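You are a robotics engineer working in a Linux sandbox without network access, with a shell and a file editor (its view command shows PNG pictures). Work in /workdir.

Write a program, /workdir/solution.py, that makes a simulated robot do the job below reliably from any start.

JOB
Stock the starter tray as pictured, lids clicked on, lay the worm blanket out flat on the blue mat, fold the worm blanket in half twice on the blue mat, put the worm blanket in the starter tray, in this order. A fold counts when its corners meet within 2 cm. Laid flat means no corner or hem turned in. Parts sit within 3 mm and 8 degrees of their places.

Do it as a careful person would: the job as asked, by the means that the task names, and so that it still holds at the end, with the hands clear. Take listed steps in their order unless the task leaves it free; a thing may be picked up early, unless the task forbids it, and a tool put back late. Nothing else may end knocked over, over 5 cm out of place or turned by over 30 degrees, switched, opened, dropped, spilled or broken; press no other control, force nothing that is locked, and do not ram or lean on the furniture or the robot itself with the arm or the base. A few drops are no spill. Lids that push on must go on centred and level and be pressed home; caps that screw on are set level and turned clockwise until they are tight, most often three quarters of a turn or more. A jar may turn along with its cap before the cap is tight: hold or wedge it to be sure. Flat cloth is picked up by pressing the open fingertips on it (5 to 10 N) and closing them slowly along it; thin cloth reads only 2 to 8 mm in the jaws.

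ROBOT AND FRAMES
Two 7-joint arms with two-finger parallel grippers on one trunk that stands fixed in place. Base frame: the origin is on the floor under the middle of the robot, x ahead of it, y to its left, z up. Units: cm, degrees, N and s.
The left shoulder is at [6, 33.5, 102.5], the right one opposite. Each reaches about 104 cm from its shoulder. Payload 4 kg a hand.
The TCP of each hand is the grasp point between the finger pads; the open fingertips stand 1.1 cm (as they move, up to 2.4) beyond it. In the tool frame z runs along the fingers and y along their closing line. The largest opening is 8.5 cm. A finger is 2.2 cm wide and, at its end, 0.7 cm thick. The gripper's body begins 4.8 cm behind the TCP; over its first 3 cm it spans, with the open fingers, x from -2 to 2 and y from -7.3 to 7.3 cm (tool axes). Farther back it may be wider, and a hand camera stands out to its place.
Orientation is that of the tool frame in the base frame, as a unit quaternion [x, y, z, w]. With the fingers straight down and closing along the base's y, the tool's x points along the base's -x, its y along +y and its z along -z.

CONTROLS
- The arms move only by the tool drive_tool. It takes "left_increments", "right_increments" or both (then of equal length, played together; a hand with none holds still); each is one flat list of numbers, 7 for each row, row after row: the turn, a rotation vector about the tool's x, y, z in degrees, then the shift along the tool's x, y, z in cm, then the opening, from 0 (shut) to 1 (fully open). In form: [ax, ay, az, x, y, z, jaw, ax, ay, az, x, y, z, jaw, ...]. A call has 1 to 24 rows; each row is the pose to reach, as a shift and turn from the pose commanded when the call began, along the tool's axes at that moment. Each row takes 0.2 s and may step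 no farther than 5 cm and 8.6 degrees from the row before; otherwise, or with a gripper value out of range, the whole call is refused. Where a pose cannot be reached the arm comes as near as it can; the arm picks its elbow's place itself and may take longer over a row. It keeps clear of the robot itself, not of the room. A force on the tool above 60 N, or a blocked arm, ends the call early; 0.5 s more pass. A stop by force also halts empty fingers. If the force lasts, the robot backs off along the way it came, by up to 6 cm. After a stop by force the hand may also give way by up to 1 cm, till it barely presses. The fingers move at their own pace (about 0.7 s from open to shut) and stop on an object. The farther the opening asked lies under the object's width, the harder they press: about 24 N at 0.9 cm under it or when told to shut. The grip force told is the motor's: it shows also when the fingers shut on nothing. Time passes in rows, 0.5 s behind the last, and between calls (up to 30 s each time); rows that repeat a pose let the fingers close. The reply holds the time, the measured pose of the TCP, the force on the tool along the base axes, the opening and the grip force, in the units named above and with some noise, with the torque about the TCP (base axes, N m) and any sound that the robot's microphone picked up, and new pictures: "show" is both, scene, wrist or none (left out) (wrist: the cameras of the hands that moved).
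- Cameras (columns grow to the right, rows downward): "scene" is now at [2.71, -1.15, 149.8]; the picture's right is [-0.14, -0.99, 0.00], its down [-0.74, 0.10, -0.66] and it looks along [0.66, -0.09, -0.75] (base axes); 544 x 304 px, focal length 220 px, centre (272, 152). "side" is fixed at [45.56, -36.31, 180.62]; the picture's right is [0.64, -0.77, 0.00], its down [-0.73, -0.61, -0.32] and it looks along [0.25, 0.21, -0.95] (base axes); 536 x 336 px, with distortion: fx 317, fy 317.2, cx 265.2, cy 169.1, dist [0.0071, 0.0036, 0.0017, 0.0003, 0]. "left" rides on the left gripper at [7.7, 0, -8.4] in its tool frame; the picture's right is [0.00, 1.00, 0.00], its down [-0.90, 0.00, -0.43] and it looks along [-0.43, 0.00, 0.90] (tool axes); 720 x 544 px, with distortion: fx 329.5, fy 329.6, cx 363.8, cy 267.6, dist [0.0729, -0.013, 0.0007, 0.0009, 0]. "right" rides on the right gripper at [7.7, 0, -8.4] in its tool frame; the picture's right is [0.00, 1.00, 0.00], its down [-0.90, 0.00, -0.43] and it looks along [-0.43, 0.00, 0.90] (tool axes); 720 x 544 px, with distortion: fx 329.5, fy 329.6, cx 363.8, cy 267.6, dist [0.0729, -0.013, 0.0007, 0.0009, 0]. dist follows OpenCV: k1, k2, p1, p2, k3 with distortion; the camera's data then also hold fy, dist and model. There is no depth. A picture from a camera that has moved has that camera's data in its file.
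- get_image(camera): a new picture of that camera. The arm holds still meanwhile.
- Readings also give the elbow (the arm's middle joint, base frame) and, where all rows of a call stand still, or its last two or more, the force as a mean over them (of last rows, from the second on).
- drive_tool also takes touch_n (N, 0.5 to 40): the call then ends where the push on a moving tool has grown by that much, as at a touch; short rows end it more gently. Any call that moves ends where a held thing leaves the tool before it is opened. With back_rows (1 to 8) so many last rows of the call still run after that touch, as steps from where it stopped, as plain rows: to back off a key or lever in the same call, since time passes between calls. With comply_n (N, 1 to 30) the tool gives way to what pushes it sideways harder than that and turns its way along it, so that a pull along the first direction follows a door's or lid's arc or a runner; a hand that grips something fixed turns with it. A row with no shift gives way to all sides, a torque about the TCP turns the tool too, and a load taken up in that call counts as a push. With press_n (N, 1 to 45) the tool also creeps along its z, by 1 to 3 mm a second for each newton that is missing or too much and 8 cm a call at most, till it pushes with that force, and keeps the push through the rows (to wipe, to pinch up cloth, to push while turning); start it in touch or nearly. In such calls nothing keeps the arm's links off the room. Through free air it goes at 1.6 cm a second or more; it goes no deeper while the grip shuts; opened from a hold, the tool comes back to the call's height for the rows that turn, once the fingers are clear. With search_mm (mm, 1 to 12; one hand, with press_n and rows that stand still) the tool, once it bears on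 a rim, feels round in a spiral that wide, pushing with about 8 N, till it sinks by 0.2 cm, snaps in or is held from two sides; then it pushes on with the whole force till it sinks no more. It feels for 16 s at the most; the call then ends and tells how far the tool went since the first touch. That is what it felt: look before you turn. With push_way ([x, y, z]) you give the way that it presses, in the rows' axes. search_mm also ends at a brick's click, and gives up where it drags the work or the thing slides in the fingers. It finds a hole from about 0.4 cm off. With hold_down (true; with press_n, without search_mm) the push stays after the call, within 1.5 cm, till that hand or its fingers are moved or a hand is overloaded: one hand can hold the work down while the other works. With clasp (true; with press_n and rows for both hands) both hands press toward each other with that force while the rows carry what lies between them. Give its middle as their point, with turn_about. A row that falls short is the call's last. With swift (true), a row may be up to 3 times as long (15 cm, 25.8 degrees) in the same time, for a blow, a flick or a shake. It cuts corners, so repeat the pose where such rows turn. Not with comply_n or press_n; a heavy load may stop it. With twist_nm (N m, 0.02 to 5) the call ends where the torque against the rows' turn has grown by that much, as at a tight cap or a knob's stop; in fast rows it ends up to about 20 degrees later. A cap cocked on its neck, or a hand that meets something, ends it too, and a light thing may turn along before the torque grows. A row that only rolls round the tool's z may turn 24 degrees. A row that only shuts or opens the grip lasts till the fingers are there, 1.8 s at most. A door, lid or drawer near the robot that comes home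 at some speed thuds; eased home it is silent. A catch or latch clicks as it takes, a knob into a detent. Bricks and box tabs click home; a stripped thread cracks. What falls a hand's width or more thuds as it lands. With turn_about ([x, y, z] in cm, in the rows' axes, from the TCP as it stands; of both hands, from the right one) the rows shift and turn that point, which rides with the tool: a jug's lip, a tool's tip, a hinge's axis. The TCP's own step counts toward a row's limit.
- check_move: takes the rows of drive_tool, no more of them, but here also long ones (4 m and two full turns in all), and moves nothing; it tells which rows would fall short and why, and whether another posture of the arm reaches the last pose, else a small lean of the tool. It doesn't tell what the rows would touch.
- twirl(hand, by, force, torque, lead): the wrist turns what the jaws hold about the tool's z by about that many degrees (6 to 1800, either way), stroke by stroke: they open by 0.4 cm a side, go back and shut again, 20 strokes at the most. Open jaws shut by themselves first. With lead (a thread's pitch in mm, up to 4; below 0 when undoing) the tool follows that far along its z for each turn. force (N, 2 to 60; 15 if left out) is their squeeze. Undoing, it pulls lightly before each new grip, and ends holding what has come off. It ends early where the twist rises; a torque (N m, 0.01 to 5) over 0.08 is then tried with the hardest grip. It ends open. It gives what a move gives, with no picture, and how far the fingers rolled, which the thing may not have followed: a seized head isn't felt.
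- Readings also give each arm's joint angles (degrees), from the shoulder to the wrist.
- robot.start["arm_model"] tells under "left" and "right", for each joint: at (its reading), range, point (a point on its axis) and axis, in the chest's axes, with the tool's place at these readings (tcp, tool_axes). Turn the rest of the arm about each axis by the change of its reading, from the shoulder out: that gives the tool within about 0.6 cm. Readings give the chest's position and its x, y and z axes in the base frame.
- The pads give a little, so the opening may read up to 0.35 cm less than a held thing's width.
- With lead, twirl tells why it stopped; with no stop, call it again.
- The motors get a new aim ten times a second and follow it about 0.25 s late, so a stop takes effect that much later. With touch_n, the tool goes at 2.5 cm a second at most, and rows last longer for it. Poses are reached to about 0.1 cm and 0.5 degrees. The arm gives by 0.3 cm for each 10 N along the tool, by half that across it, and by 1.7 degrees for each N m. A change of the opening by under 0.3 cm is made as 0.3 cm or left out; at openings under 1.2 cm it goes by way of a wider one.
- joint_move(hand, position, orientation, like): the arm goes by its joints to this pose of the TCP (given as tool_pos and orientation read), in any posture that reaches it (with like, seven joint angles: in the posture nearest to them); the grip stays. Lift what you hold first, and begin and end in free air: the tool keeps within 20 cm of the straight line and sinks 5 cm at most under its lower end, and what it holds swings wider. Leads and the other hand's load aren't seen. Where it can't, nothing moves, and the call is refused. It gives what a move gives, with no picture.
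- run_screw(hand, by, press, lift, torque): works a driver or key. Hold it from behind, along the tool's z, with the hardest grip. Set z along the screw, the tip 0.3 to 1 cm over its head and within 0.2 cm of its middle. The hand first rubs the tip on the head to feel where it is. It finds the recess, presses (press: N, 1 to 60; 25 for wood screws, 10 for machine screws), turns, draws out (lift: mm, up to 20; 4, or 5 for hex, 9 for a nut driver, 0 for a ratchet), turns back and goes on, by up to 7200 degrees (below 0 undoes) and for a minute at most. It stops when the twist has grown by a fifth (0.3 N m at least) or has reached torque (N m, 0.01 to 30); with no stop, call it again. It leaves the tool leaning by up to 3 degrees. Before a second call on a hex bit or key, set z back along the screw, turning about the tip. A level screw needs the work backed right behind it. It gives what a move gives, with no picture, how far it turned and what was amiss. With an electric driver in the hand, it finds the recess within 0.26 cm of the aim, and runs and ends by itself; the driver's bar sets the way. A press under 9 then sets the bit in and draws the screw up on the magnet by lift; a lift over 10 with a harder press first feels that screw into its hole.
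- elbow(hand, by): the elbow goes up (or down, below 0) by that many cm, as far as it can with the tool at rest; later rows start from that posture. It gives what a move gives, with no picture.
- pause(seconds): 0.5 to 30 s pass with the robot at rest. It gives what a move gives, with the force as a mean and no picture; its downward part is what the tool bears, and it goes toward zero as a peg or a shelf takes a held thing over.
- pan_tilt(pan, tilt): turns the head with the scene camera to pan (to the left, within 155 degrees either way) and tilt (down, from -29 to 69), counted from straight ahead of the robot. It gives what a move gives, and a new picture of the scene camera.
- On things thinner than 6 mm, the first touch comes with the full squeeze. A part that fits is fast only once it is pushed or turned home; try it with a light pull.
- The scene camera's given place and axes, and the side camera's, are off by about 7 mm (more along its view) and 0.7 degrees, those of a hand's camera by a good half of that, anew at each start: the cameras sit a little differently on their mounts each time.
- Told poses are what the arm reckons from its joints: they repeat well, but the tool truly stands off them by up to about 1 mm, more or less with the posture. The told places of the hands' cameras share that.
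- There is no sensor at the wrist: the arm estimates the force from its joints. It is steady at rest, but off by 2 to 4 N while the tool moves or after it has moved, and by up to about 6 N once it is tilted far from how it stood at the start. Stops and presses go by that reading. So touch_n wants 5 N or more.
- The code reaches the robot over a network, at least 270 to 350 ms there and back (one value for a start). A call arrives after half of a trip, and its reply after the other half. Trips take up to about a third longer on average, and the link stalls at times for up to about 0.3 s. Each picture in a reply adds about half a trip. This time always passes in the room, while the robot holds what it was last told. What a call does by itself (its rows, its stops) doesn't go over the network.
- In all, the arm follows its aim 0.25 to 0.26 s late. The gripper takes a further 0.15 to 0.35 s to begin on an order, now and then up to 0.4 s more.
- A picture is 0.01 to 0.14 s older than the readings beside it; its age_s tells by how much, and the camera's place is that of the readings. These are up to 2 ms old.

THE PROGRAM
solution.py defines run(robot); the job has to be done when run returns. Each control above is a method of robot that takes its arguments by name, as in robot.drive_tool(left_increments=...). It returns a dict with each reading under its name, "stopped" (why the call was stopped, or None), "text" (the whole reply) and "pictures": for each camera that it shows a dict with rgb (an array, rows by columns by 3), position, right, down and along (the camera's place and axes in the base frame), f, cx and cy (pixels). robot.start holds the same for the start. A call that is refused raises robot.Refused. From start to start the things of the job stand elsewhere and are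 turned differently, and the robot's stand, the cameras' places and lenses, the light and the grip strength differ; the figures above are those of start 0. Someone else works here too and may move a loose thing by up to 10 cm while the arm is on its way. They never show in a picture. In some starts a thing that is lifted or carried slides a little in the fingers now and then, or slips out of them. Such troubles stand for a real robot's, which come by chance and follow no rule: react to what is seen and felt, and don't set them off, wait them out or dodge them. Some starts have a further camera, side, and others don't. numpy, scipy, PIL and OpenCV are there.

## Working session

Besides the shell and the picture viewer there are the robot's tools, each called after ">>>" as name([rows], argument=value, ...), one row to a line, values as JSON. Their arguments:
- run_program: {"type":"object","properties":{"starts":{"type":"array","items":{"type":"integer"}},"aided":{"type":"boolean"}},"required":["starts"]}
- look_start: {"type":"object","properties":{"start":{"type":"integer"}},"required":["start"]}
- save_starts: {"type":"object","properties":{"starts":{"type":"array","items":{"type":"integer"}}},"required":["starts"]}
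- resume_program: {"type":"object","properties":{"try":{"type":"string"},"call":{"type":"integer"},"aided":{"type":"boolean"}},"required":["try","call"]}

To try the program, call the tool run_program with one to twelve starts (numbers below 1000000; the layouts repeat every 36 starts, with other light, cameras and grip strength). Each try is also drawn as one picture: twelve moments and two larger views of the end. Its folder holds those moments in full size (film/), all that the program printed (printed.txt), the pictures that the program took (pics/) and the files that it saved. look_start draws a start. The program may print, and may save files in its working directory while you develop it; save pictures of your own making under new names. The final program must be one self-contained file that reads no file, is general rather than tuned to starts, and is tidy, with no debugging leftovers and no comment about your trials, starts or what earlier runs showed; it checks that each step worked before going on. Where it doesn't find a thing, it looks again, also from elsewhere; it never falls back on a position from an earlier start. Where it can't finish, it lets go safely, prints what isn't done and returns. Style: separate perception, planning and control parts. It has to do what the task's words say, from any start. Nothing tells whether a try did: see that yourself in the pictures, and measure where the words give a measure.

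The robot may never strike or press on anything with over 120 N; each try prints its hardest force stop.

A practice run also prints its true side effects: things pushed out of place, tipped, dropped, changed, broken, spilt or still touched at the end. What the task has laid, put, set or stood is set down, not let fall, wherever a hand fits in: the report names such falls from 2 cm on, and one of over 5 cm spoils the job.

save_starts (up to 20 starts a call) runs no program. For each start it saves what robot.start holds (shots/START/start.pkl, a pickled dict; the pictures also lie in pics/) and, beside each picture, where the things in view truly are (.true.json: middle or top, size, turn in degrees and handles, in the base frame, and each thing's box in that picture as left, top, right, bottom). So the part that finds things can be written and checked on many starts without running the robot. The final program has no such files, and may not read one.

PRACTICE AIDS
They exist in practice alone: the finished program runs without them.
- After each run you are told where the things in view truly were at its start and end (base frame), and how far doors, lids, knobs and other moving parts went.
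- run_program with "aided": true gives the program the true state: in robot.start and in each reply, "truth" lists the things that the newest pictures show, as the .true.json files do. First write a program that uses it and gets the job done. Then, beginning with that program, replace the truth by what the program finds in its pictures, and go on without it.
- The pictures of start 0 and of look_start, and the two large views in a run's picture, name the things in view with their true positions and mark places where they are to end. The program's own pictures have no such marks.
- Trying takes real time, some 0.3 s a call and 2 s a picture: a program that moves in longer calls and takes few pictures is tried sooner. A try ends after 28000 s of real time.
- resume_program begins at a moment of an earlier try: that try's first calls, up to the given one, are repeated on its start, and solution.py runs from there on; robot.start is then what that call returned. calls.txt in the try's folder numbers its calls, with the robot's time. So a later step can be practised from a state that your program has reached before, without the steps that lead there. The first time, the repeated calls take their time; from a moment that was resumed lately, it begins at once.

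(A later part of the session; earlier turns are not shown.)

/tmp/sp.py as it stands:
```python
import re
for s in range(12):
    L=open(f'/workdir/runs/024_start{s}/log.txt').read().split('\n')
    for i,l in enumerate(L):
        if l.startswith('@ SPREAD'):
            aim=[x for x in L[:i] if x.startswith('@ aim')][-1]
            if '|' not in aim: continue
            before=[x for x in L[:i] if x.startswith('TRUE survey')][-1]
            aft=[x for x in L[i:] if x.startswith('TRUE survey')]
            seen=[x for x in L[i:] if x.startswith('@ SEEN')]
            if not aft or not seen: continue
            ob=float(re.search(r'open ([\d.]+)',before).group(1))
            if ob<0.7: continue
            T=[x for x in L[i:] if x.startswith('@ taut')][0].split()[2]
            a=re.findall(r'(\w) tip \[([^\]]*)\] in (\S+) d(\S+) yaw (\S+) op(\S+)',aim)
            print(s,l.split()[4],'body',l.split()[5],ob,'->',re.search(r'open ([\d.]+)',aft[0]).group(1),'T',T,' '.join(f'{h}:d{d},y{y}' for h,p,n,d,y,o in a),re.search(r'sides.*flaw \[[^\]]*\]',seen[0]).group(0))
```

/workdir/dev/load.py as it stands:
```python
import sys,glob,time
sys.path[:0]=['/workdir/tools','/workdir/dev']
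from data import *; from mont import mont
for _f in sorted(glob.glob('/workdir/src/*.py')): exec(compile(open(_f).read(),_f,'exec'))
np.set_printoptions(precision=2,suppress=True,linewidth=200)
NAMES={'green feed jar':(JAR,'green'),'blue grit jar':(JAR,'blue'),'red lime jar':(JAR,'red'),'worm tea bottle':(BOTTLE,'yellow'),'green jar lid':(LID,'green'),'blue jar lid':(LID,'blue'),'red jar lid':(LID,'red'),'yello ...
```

```bash
cd /workdir && cat src/70_blanket.py
```

```text
# ======================================================================== the job: the blanket

FLAT, HALVED, QUARTERED = (SHORT, LONG), (SHORT, 18.4), (13.3, 18.4)    # depth and width of the blanket
HOVER = 4.0             # height of the toes for a close look


class ClothHands:
    """Looking at the blanket, taking it and laying it down."""

    MAT_AREA = (45, 100, -25, 45)
    SURVEYS = {"left": (((63, 11, 109), 0, 15), ((56, 11, 116), 0, 25)),
               "right": (((62, 3, 106), 20, 20), ((56, 0, 114), 20, 28))}

    def __init__(self, arms, stocker):
        self.arms = arms
        self.stocker = stocker
        self.mat = None
        self.misses = []

    @property
    def finder(self):
        return BlanketFinder(self.mat, self.stocker.rings)

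    @property
    def site(self):
        stocker = self.stocker
        return Site(self.mat, posts(stocker.rings, stocker.table) + stocker.seated_parts(), self.misses)

    def view_from(self, hand, tcp, yaw, pitch):
        self.arms.go(hand, tcp, hand_axes(yaw, pitch), FULL_OPEN)
        return self.arms.look(hand)

    def find_mat(self):
        """Find the mat with the right camera, and by its border the seat of the left one."""
        views = {}
        for hand in reversed(HANDS):
            self.arms.rest(OTHER[hand])
            views[hand] = [self.view_from(hand, *spot) for spot in self.SURVEYS[hand]]
        for view in views["right"] + views["left"]:
            mat = find_mat(view, self.stocker.table + MAT_THICK, self.MAT_AREA)
            seated = mat and seat_on_mat(mat, views["right"], views["left"])
            if seated:
                self.mat, self.arms.mount["left"] = seated
                return
        raise Trouble("the blue mat was not found")

    def survey(self):
        """The outline on the mat, or None."""
        for spot in self.SURVEYS["left"]:
            outline = self.finder.outline(self.view_from("left", *spot))
            if outline:
                return outline
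        return None

    def survey_bay(self):
        """The outline in the tray, or None."""
        self.arms.rest("left")
        middle, along, inward = tray_frame(self.stocker.rings)
        over = xyz(middle + 16 * inward - 7 * along, self.mat.z + 26)
        return self.finder.packet(self.view_from("right", over, 0, 15))

    def approach(self, pinches):
        return {hand: [pinch.pose(self.mat.z + up) for up in (14, HOVER)] for hand, pinch in pinches.items()}

    def aim(self, pinches):
        """Hover over the places and correct each by a close look. Returns the pictures."""
        arms, views = self.arms, {}
        arms.move(self.approach(pinches))
        for hand, pinch in pinches.items():
            if dist(arms.tcp(hand), pinch.pose(self.mat.z + HOVER)[0]) > 2:
                self.missed(pinch, "a place on the blanket is out of reach")
            if pinch.kind != "middle":
                views[hand] = arms.look(hand, close=True)
                find = self.finder.tip if pinch.kind == "tip" else self.finder.edge
                place = find(views[hand], pinch.place, pinch.inward)
                if place is None:
                    self.missed(pinch, "the blanket is not where it was seen")
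                pinch.place = place
        return views

    def missed(self, pinch, why):
        self.misses.append(pinch.place)
        raise Trouble(why)

    def touch_down(self, pinches, force):
        self.arms.move({hand: [pinch.pose(self.mat.z + up) for up in (2.5, 0.7)] for hand, pinch in pinches.items()},
                       step=1.2, touch_n=10)
        self.arms.press_down(pinches, force, 4)

    def close_on(self, pinches):
        self.touch_down(pinches, 6)
        self.arms.slide({hand: pinch.shift * pinch.inward for hand, pinch in pinches.items()}, 6, jaw=0,
                        least_rows=8, hold=1)
        self.arms.rise(pinches, 0.9, hold=3)
        for hand, pinch in pinches.items():
            if not self.holds(hand):
                self.missed(pinch, "the fingers did not catch the blanket")
        self.misses.clear()

    def take(self, pinches):
        self.aim(pinches)
        self.close_on(pinches)

    def holds(self, hand):
        return self.arms.jaw[hand] < 1 and self.arms.width(hand) > 0.08

    def check_held(self, hands):
        if not all(self.holds(hand) for hand in hands):
            raise Trouble("the blanket slipped out of the fingers")

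    def let_go(self, hands, away=(0, 0)):
        self.arms.shift({hand: xyz(away, 0.6) for hand in hands}, jaw=3.8, least_rows=5, hold=1)
        self.arms.rise(hands, 11, step=2.5)

    def held_bar(self):
        return Bar.between({hand: self.arms.toe(hand) for hand in HANDS})

    def held_yaws(self):
        return {hand: self.arms.yaw(hand) - self.held_bar().angle for hand in HANDS}

    def tauten(self, middle, longest):
        """Lift the blanket to middle and move the hands apart till it is taut between them."""
        held, yaws = self.held_bar(), self.held_yaws()
        slack = Bar(middle, self.mat.angle + 90, min(held.span, longest - 3))
        self.arms.move(bar_paths([held, slack], yaws, (LEAN, LEAN)), step=3, hold=2)
        apart = {hand: xyz(SIDE[hand] * way(slack.angle), 0) for hand in HANDS}
        if self.arms.shift({hand: (longest - slack.span) / 2 * apart[hand] for hand in HANDS}, step=0.35, touch_n=6):
            self.arms.shift({hand: -0.3 * apart[hand] for hand in HANDS})
        self.check_held(HANDS)

    def lay(self, laying):
        yaws = self.held_yaws()
        lifting = [self.held_bar()] + laying.lifting + laying.lowering[:1]
        self.arms.move(bar_paths(lifting, yaws, laying.pitches), step=1.35 * laying.step, hold=4)
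        self.check_held(HANDS)
        self.arms.move(bar_paths(laying.lowering, yaws, laying.pitches), step=laying.step)

    def bring_low(self, hands):
        """Bring what hangs in these hands down over the mat, each hand on its own side."""
        arms, z = self.arms, self.mat.z
        places = {hand: self.mat.at(-8, 10 * SIDE[hand] - 1) for hand in hands}
        high = max(z + 10, *(arms.toe(hand)[2] for hand in hands))
        arms.move({hand: [toe_pose(hand, xyz(place, up), -SIDE[hand] * 45, 25) for up in (high, z + 2.5)]
                   for hand, place in places.items()}, step=3.5)

    def back_off(self):
        """After trouble: lay down what still hangs in the fingers, and take the hands away."""
        arms = self.arms
        for hand in HANDS:
            if not self.holds(hand) or arms.toe(hand)[2] < self.mat.z + 4:
                arms.grip([hand], max(arms.jaw[hand], 3.8), least_rows=3)
        holding = [hand for hand in HANDS if self.holds(hand)]
        for hand in HANDS:
            if hand not in holding:
                arms.go(hand, xyz(arms.tcp(hand), max(arms.tcp(hand)[2], self.mat.z + 15)), step=3)
                arms.rest(hand)
        if holding:
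            self.bring_low(holding)
            self.let_go(holding)
            arms.rest(*holding)


class Folder(ClothHands):
    """Lays the blanket out, folds it and packs it."""

    STEPS = ("laying the blanket out flat", "the first fold", "the second fold", "putting the blanket in the tray")

    def __init__(self, arms, stocker):
        super().__init__(arms, stocker)
        self.done = 0           # steps that hold so far
        self.rounds = 0         # of laying out, in all

    # ---- laying out

    def show_tail(self, hand):
        """Let the blanket hang from one hand and trail over the mat.

        Returns its lowest point, and about how far that is from the fingers along the cloth.
        """
        arms, free = self.arms, OTHER[hand]
        arms.rest(free)
        for height in (28, 14):
            lifting, drawing = plan_strip(hand, self.mat, height)
            arms.move({hand: [(arms.tcp(hand) + 12 * UP, None, None)] + lifting}, step=4, hold=2)
            self.check_held([hand])
            arms.move({hand: drawing}, step=2.5)
            strip = self.finder.outline(arms.look(free))
            if strip:
                tail = strip.outermost(self.mat.angle + 90 * SIDE[free])
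                trail = SIDE[hand] * (arms.toe(hand)[1] - tail.place[1])
                if trail > 14:
                    return tail, height + trail - 7
        raise Trouble("the blanket's lowest point was not found")

    def take_tail(self, hand):
        """Take the lowest point of what hangs from the other hand. Returns how far the two holds are apart."""
        def step():
            tail, length = self.show_tail(OTHER[hand])
            pinch = plan_tail_pinch(hand, tail, self.site)
            if pinch is None:
                raise Trouble("the blanket's lowest point lies too near other things")
            self.take({hand: pinch})
            return length

        def recover():
            self.let_go([hand])
            self.check_held([OTHER[hand]])

        return attempt(step, 3, recover)

    def take_diagonal(self, pinch):
        """Pass the blanket from hand to hand by its lowest point, till the two hold opposite corners."""
        hand = pinch.hand
        self.arms.rest(OTHER[hand])
        self.take({hand: pinch})
        for needed in (42, 40, 38, 36):
            if self.take_tail(OTHER[hand]) > needed:
                return
            self.bring_low(HANDS)
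            self.let_go([hand])
            hand = OTHER[hand]
        raise Trouble("two opposite corners were not found")

    def open_up(self, pinch):
        """Hang the blanket by its diagonal and lay it down doubled, which shows the other two corners."""
        if pinch is None:
            raise Trouble("the blanket lies where the fingers cannot take it")
        self.take_diagonal(pinch)
        self.tauten(xyz(self.mat.at(-6, -3), self.mat.z + 22), 41)
        if self.held_bar().span < LONG - 1:
            return self.spread(-1)
        self.lay(plan_doubling(self.mat, self.held_bar()))
        self.let_go(["left"])
        outline = self.survey()
        peak = outline and plan_peak_pinch(outline, self.arms.toe("right")[:2], self.site)
        if not peak:
            return self.let_go(["right"])
        self.take({"left": peak})
        return self.spread(1)

    def spread(self, body):
        self.tauten(xyz(self.mat.at(-2, -1), self.mat.z + 18), LONG - 1.5)
        self.lay(plan_spreading(self.mat, self.held_bar(), body))
        self.let_go(HANDS)

    def wipe(self, corners):
        """Stroke two corners outward with the shut fingertips."""
        places = {hand: corner.place + 2.6 * corner.inward for hand, corner in corners.items()}
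        self.arms.move({hand: [toe_pose(hand, xyz(place, self.mat.z + up), radial(hand, place), jaw=0)
                               for up in (14, 3, 1.2)] for hand, place in places.items()})
        self.arms.press_down(HANDS, 5, 4)
        self.arms.slide({hand: -1.6 * corner.inward for hand, corner in corners.items()}, 4, step=0.4)
        self.arms.rise(HANDS, 11, step=2.5)

    def lies_as(self, sheet, size, slack):
        return sheet.misfit(*size) < slack and abs(sheet.angle) < 15 and self.mat.margin(sheet.places).min() > 0

    def lay_flat(self):
        spreads = wipes = 0
        while self.rounds < 30:
            self.rounds += 1
            self.arms.rest("right")
            outline = self.survey()
            if outline is None:
                self.open_up(self.pinch_in_tray())
                continue
            sheet = Sheet(outline)
            if self.lies_as(sheet, FLAT, 1.1 + 0.1 * (spreads + wipes)):
                return
            if spreads and wipes < 2 and self.lies_as(sheet, FLAT, 2.6):
                wipes += 1
                self.wipe(plan_wipe(sheet))
                continue
            hems = (hem for hem in plan_hems(outline, self.site)[:4] if self.arms.can_move(self.approach(hem[0])))
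            hem = next(hems, None) if spreads < 4 else None
            if hem:
                spreads, wipes = spreads + 1, 0
                self.take(hem[0])
                self.spread(hem[1])
            else:
                spreads = wipes = 0
                self.open_up(plan_first_pinch(outline, self.site))
        raise Trouble("the blanket would not lie flat")

    def pinch_in_tray(self):
        outline = self.survey_bay()
        if outline is None:
            raise Trouble("the blanket was not found")
        return self.site.best(middle_pinches("right", outline))[0]

    # ---- folding and packing

    def expect(self, size, slack):
        """The blanket as the steps so far should have left it; otherwise they have to be done again."""
        self.arms.rest("right")
        outline = self.survey()
        if outline is None or not self.lies_as(Sheet(outline), size, slack):
            self.done = 0
            raise Trouble("the blanket does not lie as it should")
        return Sheet(outline)

    def fold_across(self):
        """Lift the blanket by its middle line, so that the halves hang together, and lay it down."""
        pinches = plan_first_fold(self.expect(FLAT, 2.0))
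        self.arms.go("left", xyz(self.mat.at(0.5, 4.5), self.mat.z + 28), hand_axes(0, 28))
        self.take(pinches)
        laying = plan_first_laying(self.mat, self.held_bar())
        self.lay(laying)
        self.let_go(HANDS, -1.2 * laying.back)

    def bare_lower_hem(self, pinch):
        """Push the upper hem back, so that the fingers can stand on both layers. Returns the pinch for that."""
        arms, hand = self.arms, pinch.hand
        self.touch_down({hand: pinch}, 5)
        arms.slide({hand: 1.7 * pinch.inward}, 4, step=0.35)
        lower = self.finder.edge(arms.look(hand, close=True), pinch.place, pinch.inward)
        lower = pinch.place if lower is None else lower
        overhang = (lower - pinch.place) @ pinch.inward
        arms.slide({hand: np.clip(overhang, 0.3, 1.5) * pinch.inward}, 4, step=0.35)
        pinch = replace(pinch, place=lower, depth=0.55, opening=3.8)
        arms.move({hand: [(arms.tcp(hand) + 2 * UP, None, None), pinch.pose(self.mat.z + 2.8)]}, step=1.2)
        return pinch

    def fold_again(self):
        """The same for the folded blanket, the other way across."""
        pinches = plan_second_fold(self.expect(HALVED, 1.3))
        hem = pinches["left"]
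        breadth = self.finder.breadth(self.aim(pinches)["left"], hem.place, hem.inward)
        pinches["left"] = self.bare_lower_hem(hem)
        self.close_on(pinches)
        self.arms.rise(HANDS, 1.3, hold=1)
        if self.finder.breadth(self.arms.look("left", close=True), hem.place, hem.inward) > breadth - 2.2:
            self.arms.rise(HANDS, -1.3)
            raise Trouble("the lower layer was not caught")
        laying = plan_second_laying(self.mat, self.held_bar())
        self.lay(laying)
        self.let_go(HANDS, -1.2 * laying.back)

    def pack(self):
        self.arms.rest("left")
        self.stocker.follow_tray()
        self.take(plan_packet_pinches(self.expect(QUARTERED, 1.3)))
        laying = plan_packing(self.stocker.rings, self.held_bar())
        self.lay(laying)
        self.let_go(HANDS, -1.2 * laying.back)
        outline = self.survey_bay()
        if outline is None or Sheet(outline).misfit(*QUARTERED) > 2.2:
            self.done = 0
            raise Trouble("the blanket does not lie well in the tray")

    def work(self):
        def remaining_steps():
            for step in (self.lay_flat, self.fold_across, self.fold_again, self.pack)[self.done:]:
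                step()
                self.done += 1

        attempt(self.find_mat, 2)
        attempt(remaining_steps, 14, lambda: attempt(self.back_off, 3))
```

```bash
cd /workdir && cat src/60_stock.py; cat /tmp/ms2.py; cat /tmp/common.py; cat dev/mock.py
```

```text
# ======================================================================== the job: stocking the tray

TABLE_NEAR = 74.0                   # about; the true height is measured
WORK_AREA = (49, 92, -52, 30)       # x0, x1, y0, y1 of the table top within the right hand's reach


def attempt(step, tries, recover=lambda: None):
    """Run a step until it goes through without trouble."""
    for left in reversed(range(tries)):
        try:
            return step()
        except Trouble as trouble:
            print("trouble:", trouble)
            recover()
            if not left:
                raise


class Stocker:
    """Puts the containers in their rings and the lids on them, with the right hand."""

    TRAY_VIEWS = (((66, -28, 104), 0, 20), ((66, -40, 100), 0, 25), ((66, -10, 104), 20, 25))
    CONTAINER_VIEWS = (((68, -28, 97), 0, 0), ((65, -38, 98), -30, 0), ((64, -8, 98), 30, 8),
                       ((46, -25, 100), 0, 28), ((50, -2, 100), 30, 30), ((62, -30, 104), 0, 40))
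    LID_VIEWS = (((56, -28, 100), 0, 20), ((58, -6, 102), 20, 25), ((70, -30, 102), 0, 25)) + CONTAINER_VIEWS

    def __init__(self, arms):
        self.arms = arms
        self.table = TABLE_NEAR
        self.rings = {}
        self.filled = {colour: 0 for colour in KIT}     # parts in place at each ring
        self.tried = set()

    def view_from(self, tcp, yaw, pitch, jaw=None):
        self.arms.go("right", tcp, hand_axes(yaw, pitch), jaw)
        return self.arms.look("right")

    def find_tray(self):
        """Find the rings, and by them the table's height and the seat of the right camera."""
        for spot in self.TRAY_VIEWS:
            views = [self.view_from(*spot, FULL_OPEN)]
            rings = find_rings(views[0], self.table + TRAY_FLOOR, WORK_AREA)
            if rings is None:
                continue
            middle = np.mean(list(rings.values()), axis=0)
            for shift, yaw, pitch in (((-2, 1, 15), 0, 20), ((-5, -4, 15), 55, 20), ((-5, 5, 15), -55, 25), ((-5, 3, 19), 0, 42)):
                views.append(self.view_from(middle + shift, yaw, pitch))
            seated = seat_camera(views, rings)
            if seated:
                self.arms.mount["right"], self.rings = seated
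                self.table = self.rings["red"][2] - TRAY_FLOOR
                return
        raise Trouble("the tray's rings were not found")

    def follow_tray(self):
        """Find the tray again, by its rings and by what stands in them."""
        for spot in self.TRAY_VIEWS:
            view, seen = self.view_from(*spot, FULL_OPEN), {}
            for colour, ring in self.rings.items():
                level = self.filled[colour] - 1
                shape, up = (KIT[colour][level], seat_height(colour, level)) if level >= 0 else (RING, 0)
                foot, score = sweep(view, shape, colour, ring[2] + up, np.repeat(ring[:2], 2) + [-11, 11, -11, 11])
                if score > 0.15:
                    seen[colour] = foot - up * UP
            rings = refit(self.rings, seen)
            if rings:
                self.rings = rings
                return
        raise Trouble("the tray was not found again")

    def seated_parts(self):
        return [(ring, 2.0, KIT[colour][0].height + 0.6) for colour, ring in self.rings.items() if self.filled[colour]]

    def find_parts(self, colour, level):
        """Foot of the wanted loose part, and the other loose parts of its kind as obstacles."""
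        loose = [c for c in KIT if self.filled[c] == level]
        found = {}
        for count, spot in enumerate(self.LID_VIEWS if level else self.CONTAINER_VIEWS):
            view = self.view_from(*spot, FULL_OPEN)
            for c in loose:
                foot, score = sweep(view, KIT[c][level], c, self.table, WORK_AREA)
                if score > max((0.33, 0.5)[level], found.get(c, (None, 0))[1]):
                    found[c] = foot, score
            if colour in found and (len(found) == len(loose) or count >= 3):
                others = [(found[c][0], KIT[c][level].radius, KIT[c][level].height) for c in found if c != colour]
                return found[colour][0], others
        raise Trouble(f"the {colour} {KIT[colour][level].name} was not found")

    def take(self, colour, level):
        """Grip the part. Returns the grip, the part's foot and the obstacles about it."""
        arms, shape = self.arms, KIT[colour][level]
        foot, others = self.find_parts(colour, level)
        obstacles = others + self.seated_parts() + posts(self.rings, self.table)
        grip = plan_grip(shape, foot, self.rings[colour], obstacles)
        hover = grip.tcp(foot) + max(shape.height - grip.offset[2] + 4.0, 4.0) * UP
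        arms.move({"right": [(xyz(hover, self.table + 16), grip.axes, grip.opening), (hover, None, None)]})
        foot, seen = pin_down(arms.look("right"), shape, foot)
        if seen < 0.45:
            raise Trouble(f"the {colour} {shape.name} is no longer where it was seen")
        arms.go("right", xyz(grip.tcp(foot), hover[2]))
        if arms.go("right", grip.tcp(foot), step=0.5, touch_n=8):
            if arms.tcp("right")[2] > grip.tcp(foot)[2] + 0.5:
                raise Trouble("the fingers met something on their way down")
            arms.rise(["right"], 0.5)
        arms.go("right", jaw=2 * shape.radius - 1.1, hold=2)
        self.check_held(shape)
        held, seen = pin_down(arms.look("right"), shape, foot, 0.4)
        return grip, held if seen > 0.35 else foot, obstacles

    def holds(self, shape):
        return abs(self.arms.width("right") - 2 * shape.radius + 0.1) < 0.4

    def check_held(self, shape):
        if not self.holds(shape):
            raise Trouble(f"the {shape.name} is not in the fingers")

    def sight_seat(self, view, colour, level):
        """Foot of the empty ring, or of the container in it; the tray may have shifted."""
        shape = (RING, KIT[colour][0])[level]
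        guess = self.rings[colour]
        if not level:
            guess, score = best_of(lambda p: match(view, RING, colour, p), box(guess, (2, 2, 0), 0.15))
        foot, seen = pin_down(view, shape, guess, (0.2, 1.0)[level])
        if seen < 0.45 or (not level and score < 0.3):
            return None
        self.rings = {c: ring + foot - self.rings[colour] for c, ring in self.rings.items()}
        return foot

    def bring(self, colour, level):
        """Bring one part to its place and leave it there; failing that, set it back."""
        arms, shape = self.arms, KIT[colour][level]
        grip, foot, obstacles = self.take(colour, level)
        in_hand = arms.axes("right").T @ (foot - arms.tcp("right"))
        upright = turn(UP, -grip.yaw) @ arms.axes("right")
        seat_up, rim_up = seat_height(colour, level), (RING.height, LID_DEPTH)[level]
        seat = self.rings[colour] + seat_up * UP
        high = carry_height(foot, seat + [-4, 0, 0], obstacles + [(seat, 2.0, rim_up + 1)])
        try:
            for _ in range(4):
                arms.rise(["right"], high - (arms.tcp("right") + arms.axes("right") @ in_hand)[2], step=2.5)
                arms.go("right", xyz(self.rings[colour] + [-4, 0, 0], high) - upright @ in_hand, upright, step=2.5)
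                self.check_held(shape)
                view = arms.look("right")
                base = self.sight_seat(view, colour, level)
                held = sag(view, shape, arms.tcp("right") + arms.axes("right") @ in_hand)
                in_hand = arms.axes("right").T @ (held - arms.tcp("right"))
                if base is not None and self.seat_part(base + seat_up * UP - upright @ in_hand, rim_up, level):
                    return self.let_go(shape)
            raise Trouble(f"the {colour} {shape.name} would not go home")
        except Trouble:
            if self.holds(shape):
                self.set_back(grip, foot, high, in_hand)
            raise

    def seat_part(self, home, rim_up, level):
        """Lower the held part till the TCP is at home; a lid is also pressed on. Tells whether it got there."""
        arms, snaps = self.arms, self.arms.snaps

        def short():
            return arms.tcp("right")[2] - home[2]

        arms.move({"right": [(xyz(home, arms.tcp("right")[2]), None, None), (home + (rim_up + 0.7) * UP, None, None)]},
                  step=2.5, hold=1)
        arms.go("right", home - 0.7 * UP, step=0.4, touch_n=7)
        if short() > 0.45:
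            arms.press_down(["right"], 8, 4)
        if short() > 0.55:
            arms.press_down(["right"], 10, 3, search_mm=4)
        if level and short() < 0.7:
            arms.press_down(["right"], 24, 6)
            arms.press_down(["right"], 2, 6)
        return short() < 0.55 or arms.snaps > snaps

    def let_go(self, shape):
        self.arms.go("right", jaw=2 * shape.radius + 1.0, hold=2)
        self.arms.rise(["right"], 7, step=2)

    def set_back(self, grip, foot, high, in_hand):
        """Put the held part down where it came from."""
        arms = self.arms
        down = foot - grip.axes @ in_hand
        over = down + (high - foot[2]) * UP
        arms.move({"right": [(xyz(arms.tcp("right"), over[2]), None, None), (over, grip.axes, None),
                             (down + 1.5 * UP, None, None)]}, step=2.5)
        arms.go("right", down - 0.3 * UP, step=0.4, touch_n=6)
        arms.go("right", jaw=grip.opening, hold=2)

    def seen_in_place(self, colour, level):
        """Look from the side whether the part stands at its place."""
        shape, place = KIT[colour][level], self.rings[colour] + seat_height(colour, level) * UP
        height = max(place[2] + shape.height + 5.5, self.table + 13)
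        for shift, yaw in (((-4, 9), -20), ((-12, 3), 0)):
            view = self.view_from(xyz(place[:2] + shift, height), yaw, 25, FULL_OPEN)
            foot, seen = pin_down(view, shape, place)
            if seen > 0.4 and dist(foot, place) < 0.9 and paint_score(view, shape, colour, foot) > 0.25:
                self.rings[colour] = xyz(foot, self.rings[colour][2])
                return True
        return False

    def click_lid(self, colour):
        """Push a lid that lies on its container home with the shut fingertips."""
        arms, snaps = self.arms, self.arms.snaps
        top = self.rings[colour] + (seat_height(colour, 1) + KIT[colour][1].height) * UP
        arms.move({"right": [toe_pose("right", top + up * UP, 0, 10, 0) for up in (7, 1.2)]}, step=2.5, hold=2)
        arms.press_down(["right"], 32, 12)
        arms.press_down(["right"], 4, 6)
        proud = arms.toe("right")[2] - top[2]
        arms.rise(["right"], 6)
        if arms.snaps == snaps and proud > 0.15:
            raise Trouble(f"the {colour} lid did not click on")

    def install(self, colour, level):
        snaps, tried = self.arms.snaps, (colour, level) in self.tried
        self.tried.add((colour, level))
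        if tried:
            self.follow_tray()
        if not (tried and self.seen_in_place(colour, level)):
            self.bring(colour, level)
            if not self.seen_in_place(colour, level):
                raise Trouble(f"the {colour} {KIT[colour][level].name} is not seen in its place")
        if level and self.arms.snaps == snaps:
            self.click_lid(colour)
        self.filled[colour] = level + 1

    def back_off(self):
        """After trouble: open the fingers and lift the hand clear."""
        self.arms.go("right", jaw=max(self.arms.jaw["right"], self.arms.width("right") + 1.0), hold=2)
        self.arms.go("right", xyz(self.arms.tcp("right"), max(self.arms.tcp("right")[2], self.table + 16)), step=3)

    def stock(self):
        attempt(self.find_tray, 2, self.back_off)
        for level in (0, 1):
            for colour in sorted(KIT, key=lambda c: -self.rings[c][0]):
                attempt(lambda: self.install(colour, level), 6, self.back_off)
exec(open('/tmp/common.py').read())
LAB={(0,207):'R',(0,268):'R',(0,299):'L',(0,554):'L',(1,197):'R',(1,239):'R',(1,283):'R',(1,330):'L',(1,387):'R',(1,418):'R',(1,449):'R',(1,480):'L',(4,232):'L',(4,276):'L',(4,423):'L',(6,280):'L',(8,586):'L',(10,333):'L',(10,374):'L',(10,414):'L',(0,513):'L',(8,263):'*',(11,459):'L',(3,525):'?',(6,583):'?'}
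def seam(view,a,b,z,half=4.5):
    along=unit(b-a); sharp=0
    runs=np.arange(-half,half,0.1); offs=np.arange(-2.5,2.5,0.08)
    grey=np.log(view.rgb.mean(axis=-1)+0.01)
    for ang in np.arange(-10,10.1,1.0):
        d=way(heading(along)+ang)
        prof=view.sample(grey,view.project(xyz((a+b)/2+grid(runs,offs)@[d,square(d)],z))).mean(axis=0)
        sharp=max(sharp,np.abs(prof[:-6]+prof[6:]-2*prof[3:-3]).max()/2)
    return sharp
for s in range(12):
    mat,rings=scene('024',s); F=BlanketFinder(mat,rings)
    for m in pick('024',s,'survey'):
        if 'open_up' in m['who']:
            v=view(m); o=F.outline(v); C=o.corners(); out=[]
            for a,b in combinations(C,2):
                d=dist(a.place,b.place); h=heading((a.place-b.place)*np.sign((a.place-b.place)[1]))
                if LONG-7<d<LONG+3 and abs(h-90)>12:
                    pk,bs=(a,b) if a.place[0]>b.place[0] else (b,a)
                    out.append(f"{'R' if h>90 else 'L'} h{h:.0f} d{d:.0f} f{pk.flaw:.0f}/{bs.flaw:.0f} S{1000*seam(v,a.place,b.place,mat.z+0.3):.0f}")
            print(s,m['n'],LAB.get((s,m['n']),'R'),' | '.join(out))
import sys; sys.argv=['x']
exec(open('/workdir/tools/show.py').read().split("if __name__")[0])
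from numpy import array
def scene(run,s):
    l=[x for x in open(f'/workdir/runs/{run}_start{s}/log.txt').read().replace('\n       ',' ').split('\n') if x.startswith('@ MAT')][0]
    l=l.replace('np.float64','')
    mat=eval(re.search(r'Mat\(.*?z=[^)]*\)+',l).group(0)); rings=eval(re.search(r"\} (\{.*\})",l).group(1))
    return mat,rings
def view(m): return View(picture(m['file']),m['mount'].get(m['cam']))
# kinematic stand-in that draws a scripted blanket; only to catch slips in the code
import sys,os,pickle,numpy as np,cv2
from scipy.spatial.transform import Rotation as Rot
os.makedirs('/tmp/mock',exist_ok=True); os.chdir('/tmp/mock')
G={}; exec(compile(open('/workdir/solution.py').read(),'solution.py','exec'),G)
SH={'f1s':[(57,-4),(80.2,-4),(80.2,14.4),(57,14.4)],'tail':[(62,2),(68,18),(62,30),(56,18)],'tailr':[(62,8),(68,-8),(62,-16),(56,-8)],'heap':[(60,0),(63,-3),(70,2),(74,10),(68,18),(61,14)],'strip':[(60,-13),(65,5),(60,27),(54,8)],'tri':[(56,-15),(75,0),(68,6),(74,14),(56,26)],
 'skew':[(55,-10),(81,-10),(80,26),(62,25),(55,15)],'near':[(55.7,-9),(82.9,-9),(82.9,28.2),(57.4,26.6)],'flat':[(55.7,-9),(82.9,-9),(82.9,28.2),(55.7,28.2)],'f1':[(55,-4),(82.2,-4),(82.2,14.4),(55,14.4)],'f2':[(58.6,-4),(72,-4),(72,14.4),(58.6,14.4)],'bay':[(71.5,-35.5),(84.8,-35.5),(84.8,-17),(71.5,-17)]}
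class R:
    class Refused(Exception): pass
    def __init__(s,seq):
        s.p={'left':np.array([52.85,12.69,100.75]),'right':np.array([44.,-31,104])}; s.R={h:Rot.from_quat([0,1,0,0]).as_matrix() for h in s.p}; s.j={h:8.5 for h in s.p}; s.t=0; s.seq=list(seq); s.cur=seq[0]; s.start=s.rep(); s.worst=0
    def rep(s):
        d=dict(t=s.t,stopped=None,text='t: 0')
        for h in s.p: d.update({h+'_tool_pos':np.round(s.p[h],2).tolist(),h+'_orientation':Rot.from_matrix(s.R[h]).as_quat().tolist(),h+'_wrist_force':[0,0,0],h+'_gripper_width':round(max(s.j[h],0.3),2),h+'_grip_force':0,h+'_joint angles':[0]*7})
        return d
    def joint_move(s,hand,position,orientation,like=None): s.p[hand]=np.array(position,float); s.R[hand]=Rot.from_quat(orientation).as_matrix(); return s.rep()
    def check_move(s,**k): return dict(text='every row is in reach')
    def pause(s,seconds): return s.rep()
    def drive_tool(s,**k):
        for h in s.p:
            if h+'_increments' in k:
                a=np.array(k[h+'_increments']).reshape(-1,7); assert 1<=len(a)<=24; b=np.vstack([np.zeros(7),a])
                assert np.linalg.norm(np.diff(b[:,3:6],axis=0),axis=1).max()<=5.0
                r=Rot.from_rotvec(b[:,:3],degrees=True); assert np.degrees((r[:-1].inv()*r[1:]).magnitude()).max()<=8.6
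                for row in a:
                    w=np.linalg.norm(s.p[h]+s.R[h]@row[3:6]-31*(s.R[h]@Rot.from_rotvec(row[:3],degrees=True).as_matrix())[:,2]-G['SHOULDER'][h])
                    if w>71.5: G['log']('   FAR',h,round(w,1),s.p[h]+s.R[h]@row[3:6])
                s.p[h]=s.p[h]+s.R[h]@a[-1,3:6]; s.R[h]=s.R[h]@r[-1].as_matrix(); s.j[h]=a[-1,6]*8.5
        s.t+=len(a)*0.2+1; return s.rep()
    def get_image(s,camera):
        if camera=='scene': return s.rep()
        h=camera; R=s.R[h]; d=dict(position=s.p[h]+R@[7.7,0,-8.4],right=R@[0,1,0],down=R@[-.9028,0,-.43],along=R@[-.43,0,.9028],f=329.5,cx=363.8,cy=267.6)
        f=sys._getframe()
        while f and f.f_code.co_name not in('survey','survey_bay','show_tail'): f=f.f_back
        if f and s.seq: s.cur=s.seq.pop(0)
        if s.cur=='f1' and s.j['left']<1: s.cur='f1s'
        u,v=np.meshgrid(np.arange(720),np.arange(544)); ray=d['along']+((u-363.8)/329.5)[...,None]*d['right']+((v-267.6)/329.5)[...,None]*d['down']
        P=d['position']+ray*((74.2-d['position'][2])/np.minimum(ray[...,2],-.01))[...,None]
        T=np.full((1200,1400,3),200,np.uint8); g=lambda q:np.round((np.array(q,float)[:,::-1]-[-60,10])*10).astype(np.int32)
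        cv2.fillPoly(T,[g([(53.5,-12),(89.5,-12),(89.5,31),(53.5,31)])],(50,90,160)); cv2.fillPoly(T,[g(SH[s.cur])],(170,125,80))
        d['rgb']=cv2.remap(T,((P[...,1]+60)*10).astype(np.float32),((P[...,0]-10)*10).astype(np.float32),1); r=s.rep(); r['pictures']={h:d}; return r
def stock(s): s.rings={c:np.array([x,-42.8,74.35]) for c,x in zip(G['KIT'],(85.7,80.6,75.5,70.4))}; s.filled={c:2 for c in s.rings}
G['Stocker'].stock=stock; G['Stocker'].follow_tray=lambda s:None
G['run'](R(sys.argv[1].split(',')))
```

```bash
cd /workdir && ls; ls exp tools; cat tools/seq.py tools/show.py tools/sp.py; ls tries 2>/dev/null | tail -30; nproc; free -g
```

```text
dev
exp
old
pics
runs
shots
solution.py
src
start0
tools
v
exp:
all.py
c1.py
e1.py
e2.py
e3.py
e4.py
e5.py
e6.py
e7.py
f0.py
f1.py
f2.py
f2b.py
f3.py
f4.py
f5.py
f6.py
f7.py
flat1.py
lib0.py
lib1.py
q1.py
q2.py
s1.py

tools:
cam.py
cl.py
fl.py
mont.py
pics.py
seq.py
show.py
sp.py
tr.py
import sys,re
run=sys.argv[1]
for s in sys.argv[2].split(','):
    out=[]
    for l in open(f'/workdir/runs/{run}_start{s}/log.txt'):
        if l.startswith('TRUE survey'):
            m=re.search(r'open ([\d.]+)',l); out.append(m.group(1)[1:] if m.group(1)[0]=='0' else '1.0')
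        elif l.startswith('@ TAIL'):
            m=re.search(r'length ([\d.]+)',l); out.append('t%d'%float(m.group(1)))
        elif l.startswith('@ taut'):
            out.append('T'+l.split()[2][:2])
        elif re.match(r'@ (OPEN_UP|SPREAD|WIPE|FOLD_ACROSS|FOLD_AGAIN|PACK|STOCKED)',l):
            w=l.split(); out.append('|'+w[1][:6]+('(%s,c%s)'%(w[2],w[4]) if w[1]!='STOCKED' else w[2]))
        elif l.startswith('trouble') and out:
            out.append('!'+l[9:].strip().replace('the blanket','B').replace(' ','_')[:24])
    print(s,' '.join(out)); print()
# show.py run start pattern first count cols scale [crop] -> v/a.png ; marks true blanket corners
exec(open('/workdir/dev/load.py').read())
import re
def marked(m,crop=None):
    d=picture(m['file']); v=View(d,(m['mount'] or {}).get(m['cam'])); im=d['rgb'][:,:,::-1].copy()
    im=np.clip(im.astype(float)*min(2.0,200/np.percentile(im,95)),0,255).astype(np.uint8)
    b=m['T'].get('worm blanket')
    if b:
        for i,c in enumerate(b['own_corners']):
            u=v.project(np.array(c)).astype(int); cv2.circle(im,tuple(u),3,(0,0,255),-1); cv2.putText(im,str(i),tuple(u+[4,-4]),0,0.6,(0,255,0),2)
    return im if crop is None else im[crop[2]:crop[3],crop[0]:crop[1]]
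def pick(run,s,pat): return [m for m in shots(f'{run}_start{s}') if re.search(pat,m['who']+' '+m['cam'])]
if __name__=='__main__':
    run,ss,pat,sl,cols,scale=sys.argv[1:7]; crop=[int(x) for x in sys.argv[7].split(',')] if len(sys.argv)>7 else None
    ims=[];lab=[]
    for s in ss.split(','):
        ms=pick(run,s,pat); ms=eval(f'ms[{sl}]') if ':' in sl else [ms[int(i)] for i in sl.split(',') if -len(ms)<=int(i)<len(ms)]
        for m in ms: ims.append(marked(m,crop)); lab.append(f"s{s} #{m['n']} {m['cam'][0]} {m['who'].split('<')[0]}")
    cv2.imwrite('v/a.png',mont(ims,int(cols),float(scale),lab))
# sp.py RUN_startS indices cols scale [crop] -> v/a.png: the pictures a resumed try took itself, true corners marked
exec(open('/workdir/dev/load.py').read())
import os
r='/workdir/runs/'+sys.argv[1]; mf=sorted(glob.glob(r+'/meta*.pkl'),key=lambda f:int(f.split('meta')[-1][:-4]))
fs=sorted(f for f in glob.glob(r+'/pics/*.png') if not os.path.basename(f).startswith('000_'))[-len(mf):]
idx=eval(f'list(range(len(mf)))[{sys.argv[2]}]') if ':' in sys.argv[2] else [int(i) for i in sys.argv[2].split(',')]
crop=[int(x) for x in sys.argv[5].split(',')] if len(sys.argv)>5 else None
ims=[];lab=[]
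for i in idx:
    m=pickle.load(open(mf[i],'rb')); d=picture(fs[i]); v=View(d,m['mount'].get(m['cam'])); im=d['rgb'][:,:,::-1].copy()
    im=np.clip(im.astype(float)*min(1.6,230/np.percentile(im,95)),0,255).astype(np.uint8)
    for t in m['truth'] or []:
        if t['name']=='worm blanket':
            for j,c in enumerate(t['own_corners']):
                u=v.project(np.array(c)).astype(int); cv2.circle(im,tuple(u),3,(0,0,255),-1); cv2.putText(im,str(j),tuple(u+[4,-4]),0,0.6,(0,255,0),2)
    ims.append(im if crop is None else im[crop[2]:crop[3],crop[0]:crop[1]]); lab.append(f"{i} {m['cam'][0]} {'<'.join(w.split(':')[0] for w in m['who'].split('<')[:2])}")
cv2.imwrite('v/a.png',mont(ims,int(sys.argv[3]),float(sys.argv[4]),lab))
2
               total        used        free      shared  buff/cache   available
Mem:               3           0           3           0           0           3
Swap:              0           0           0
```

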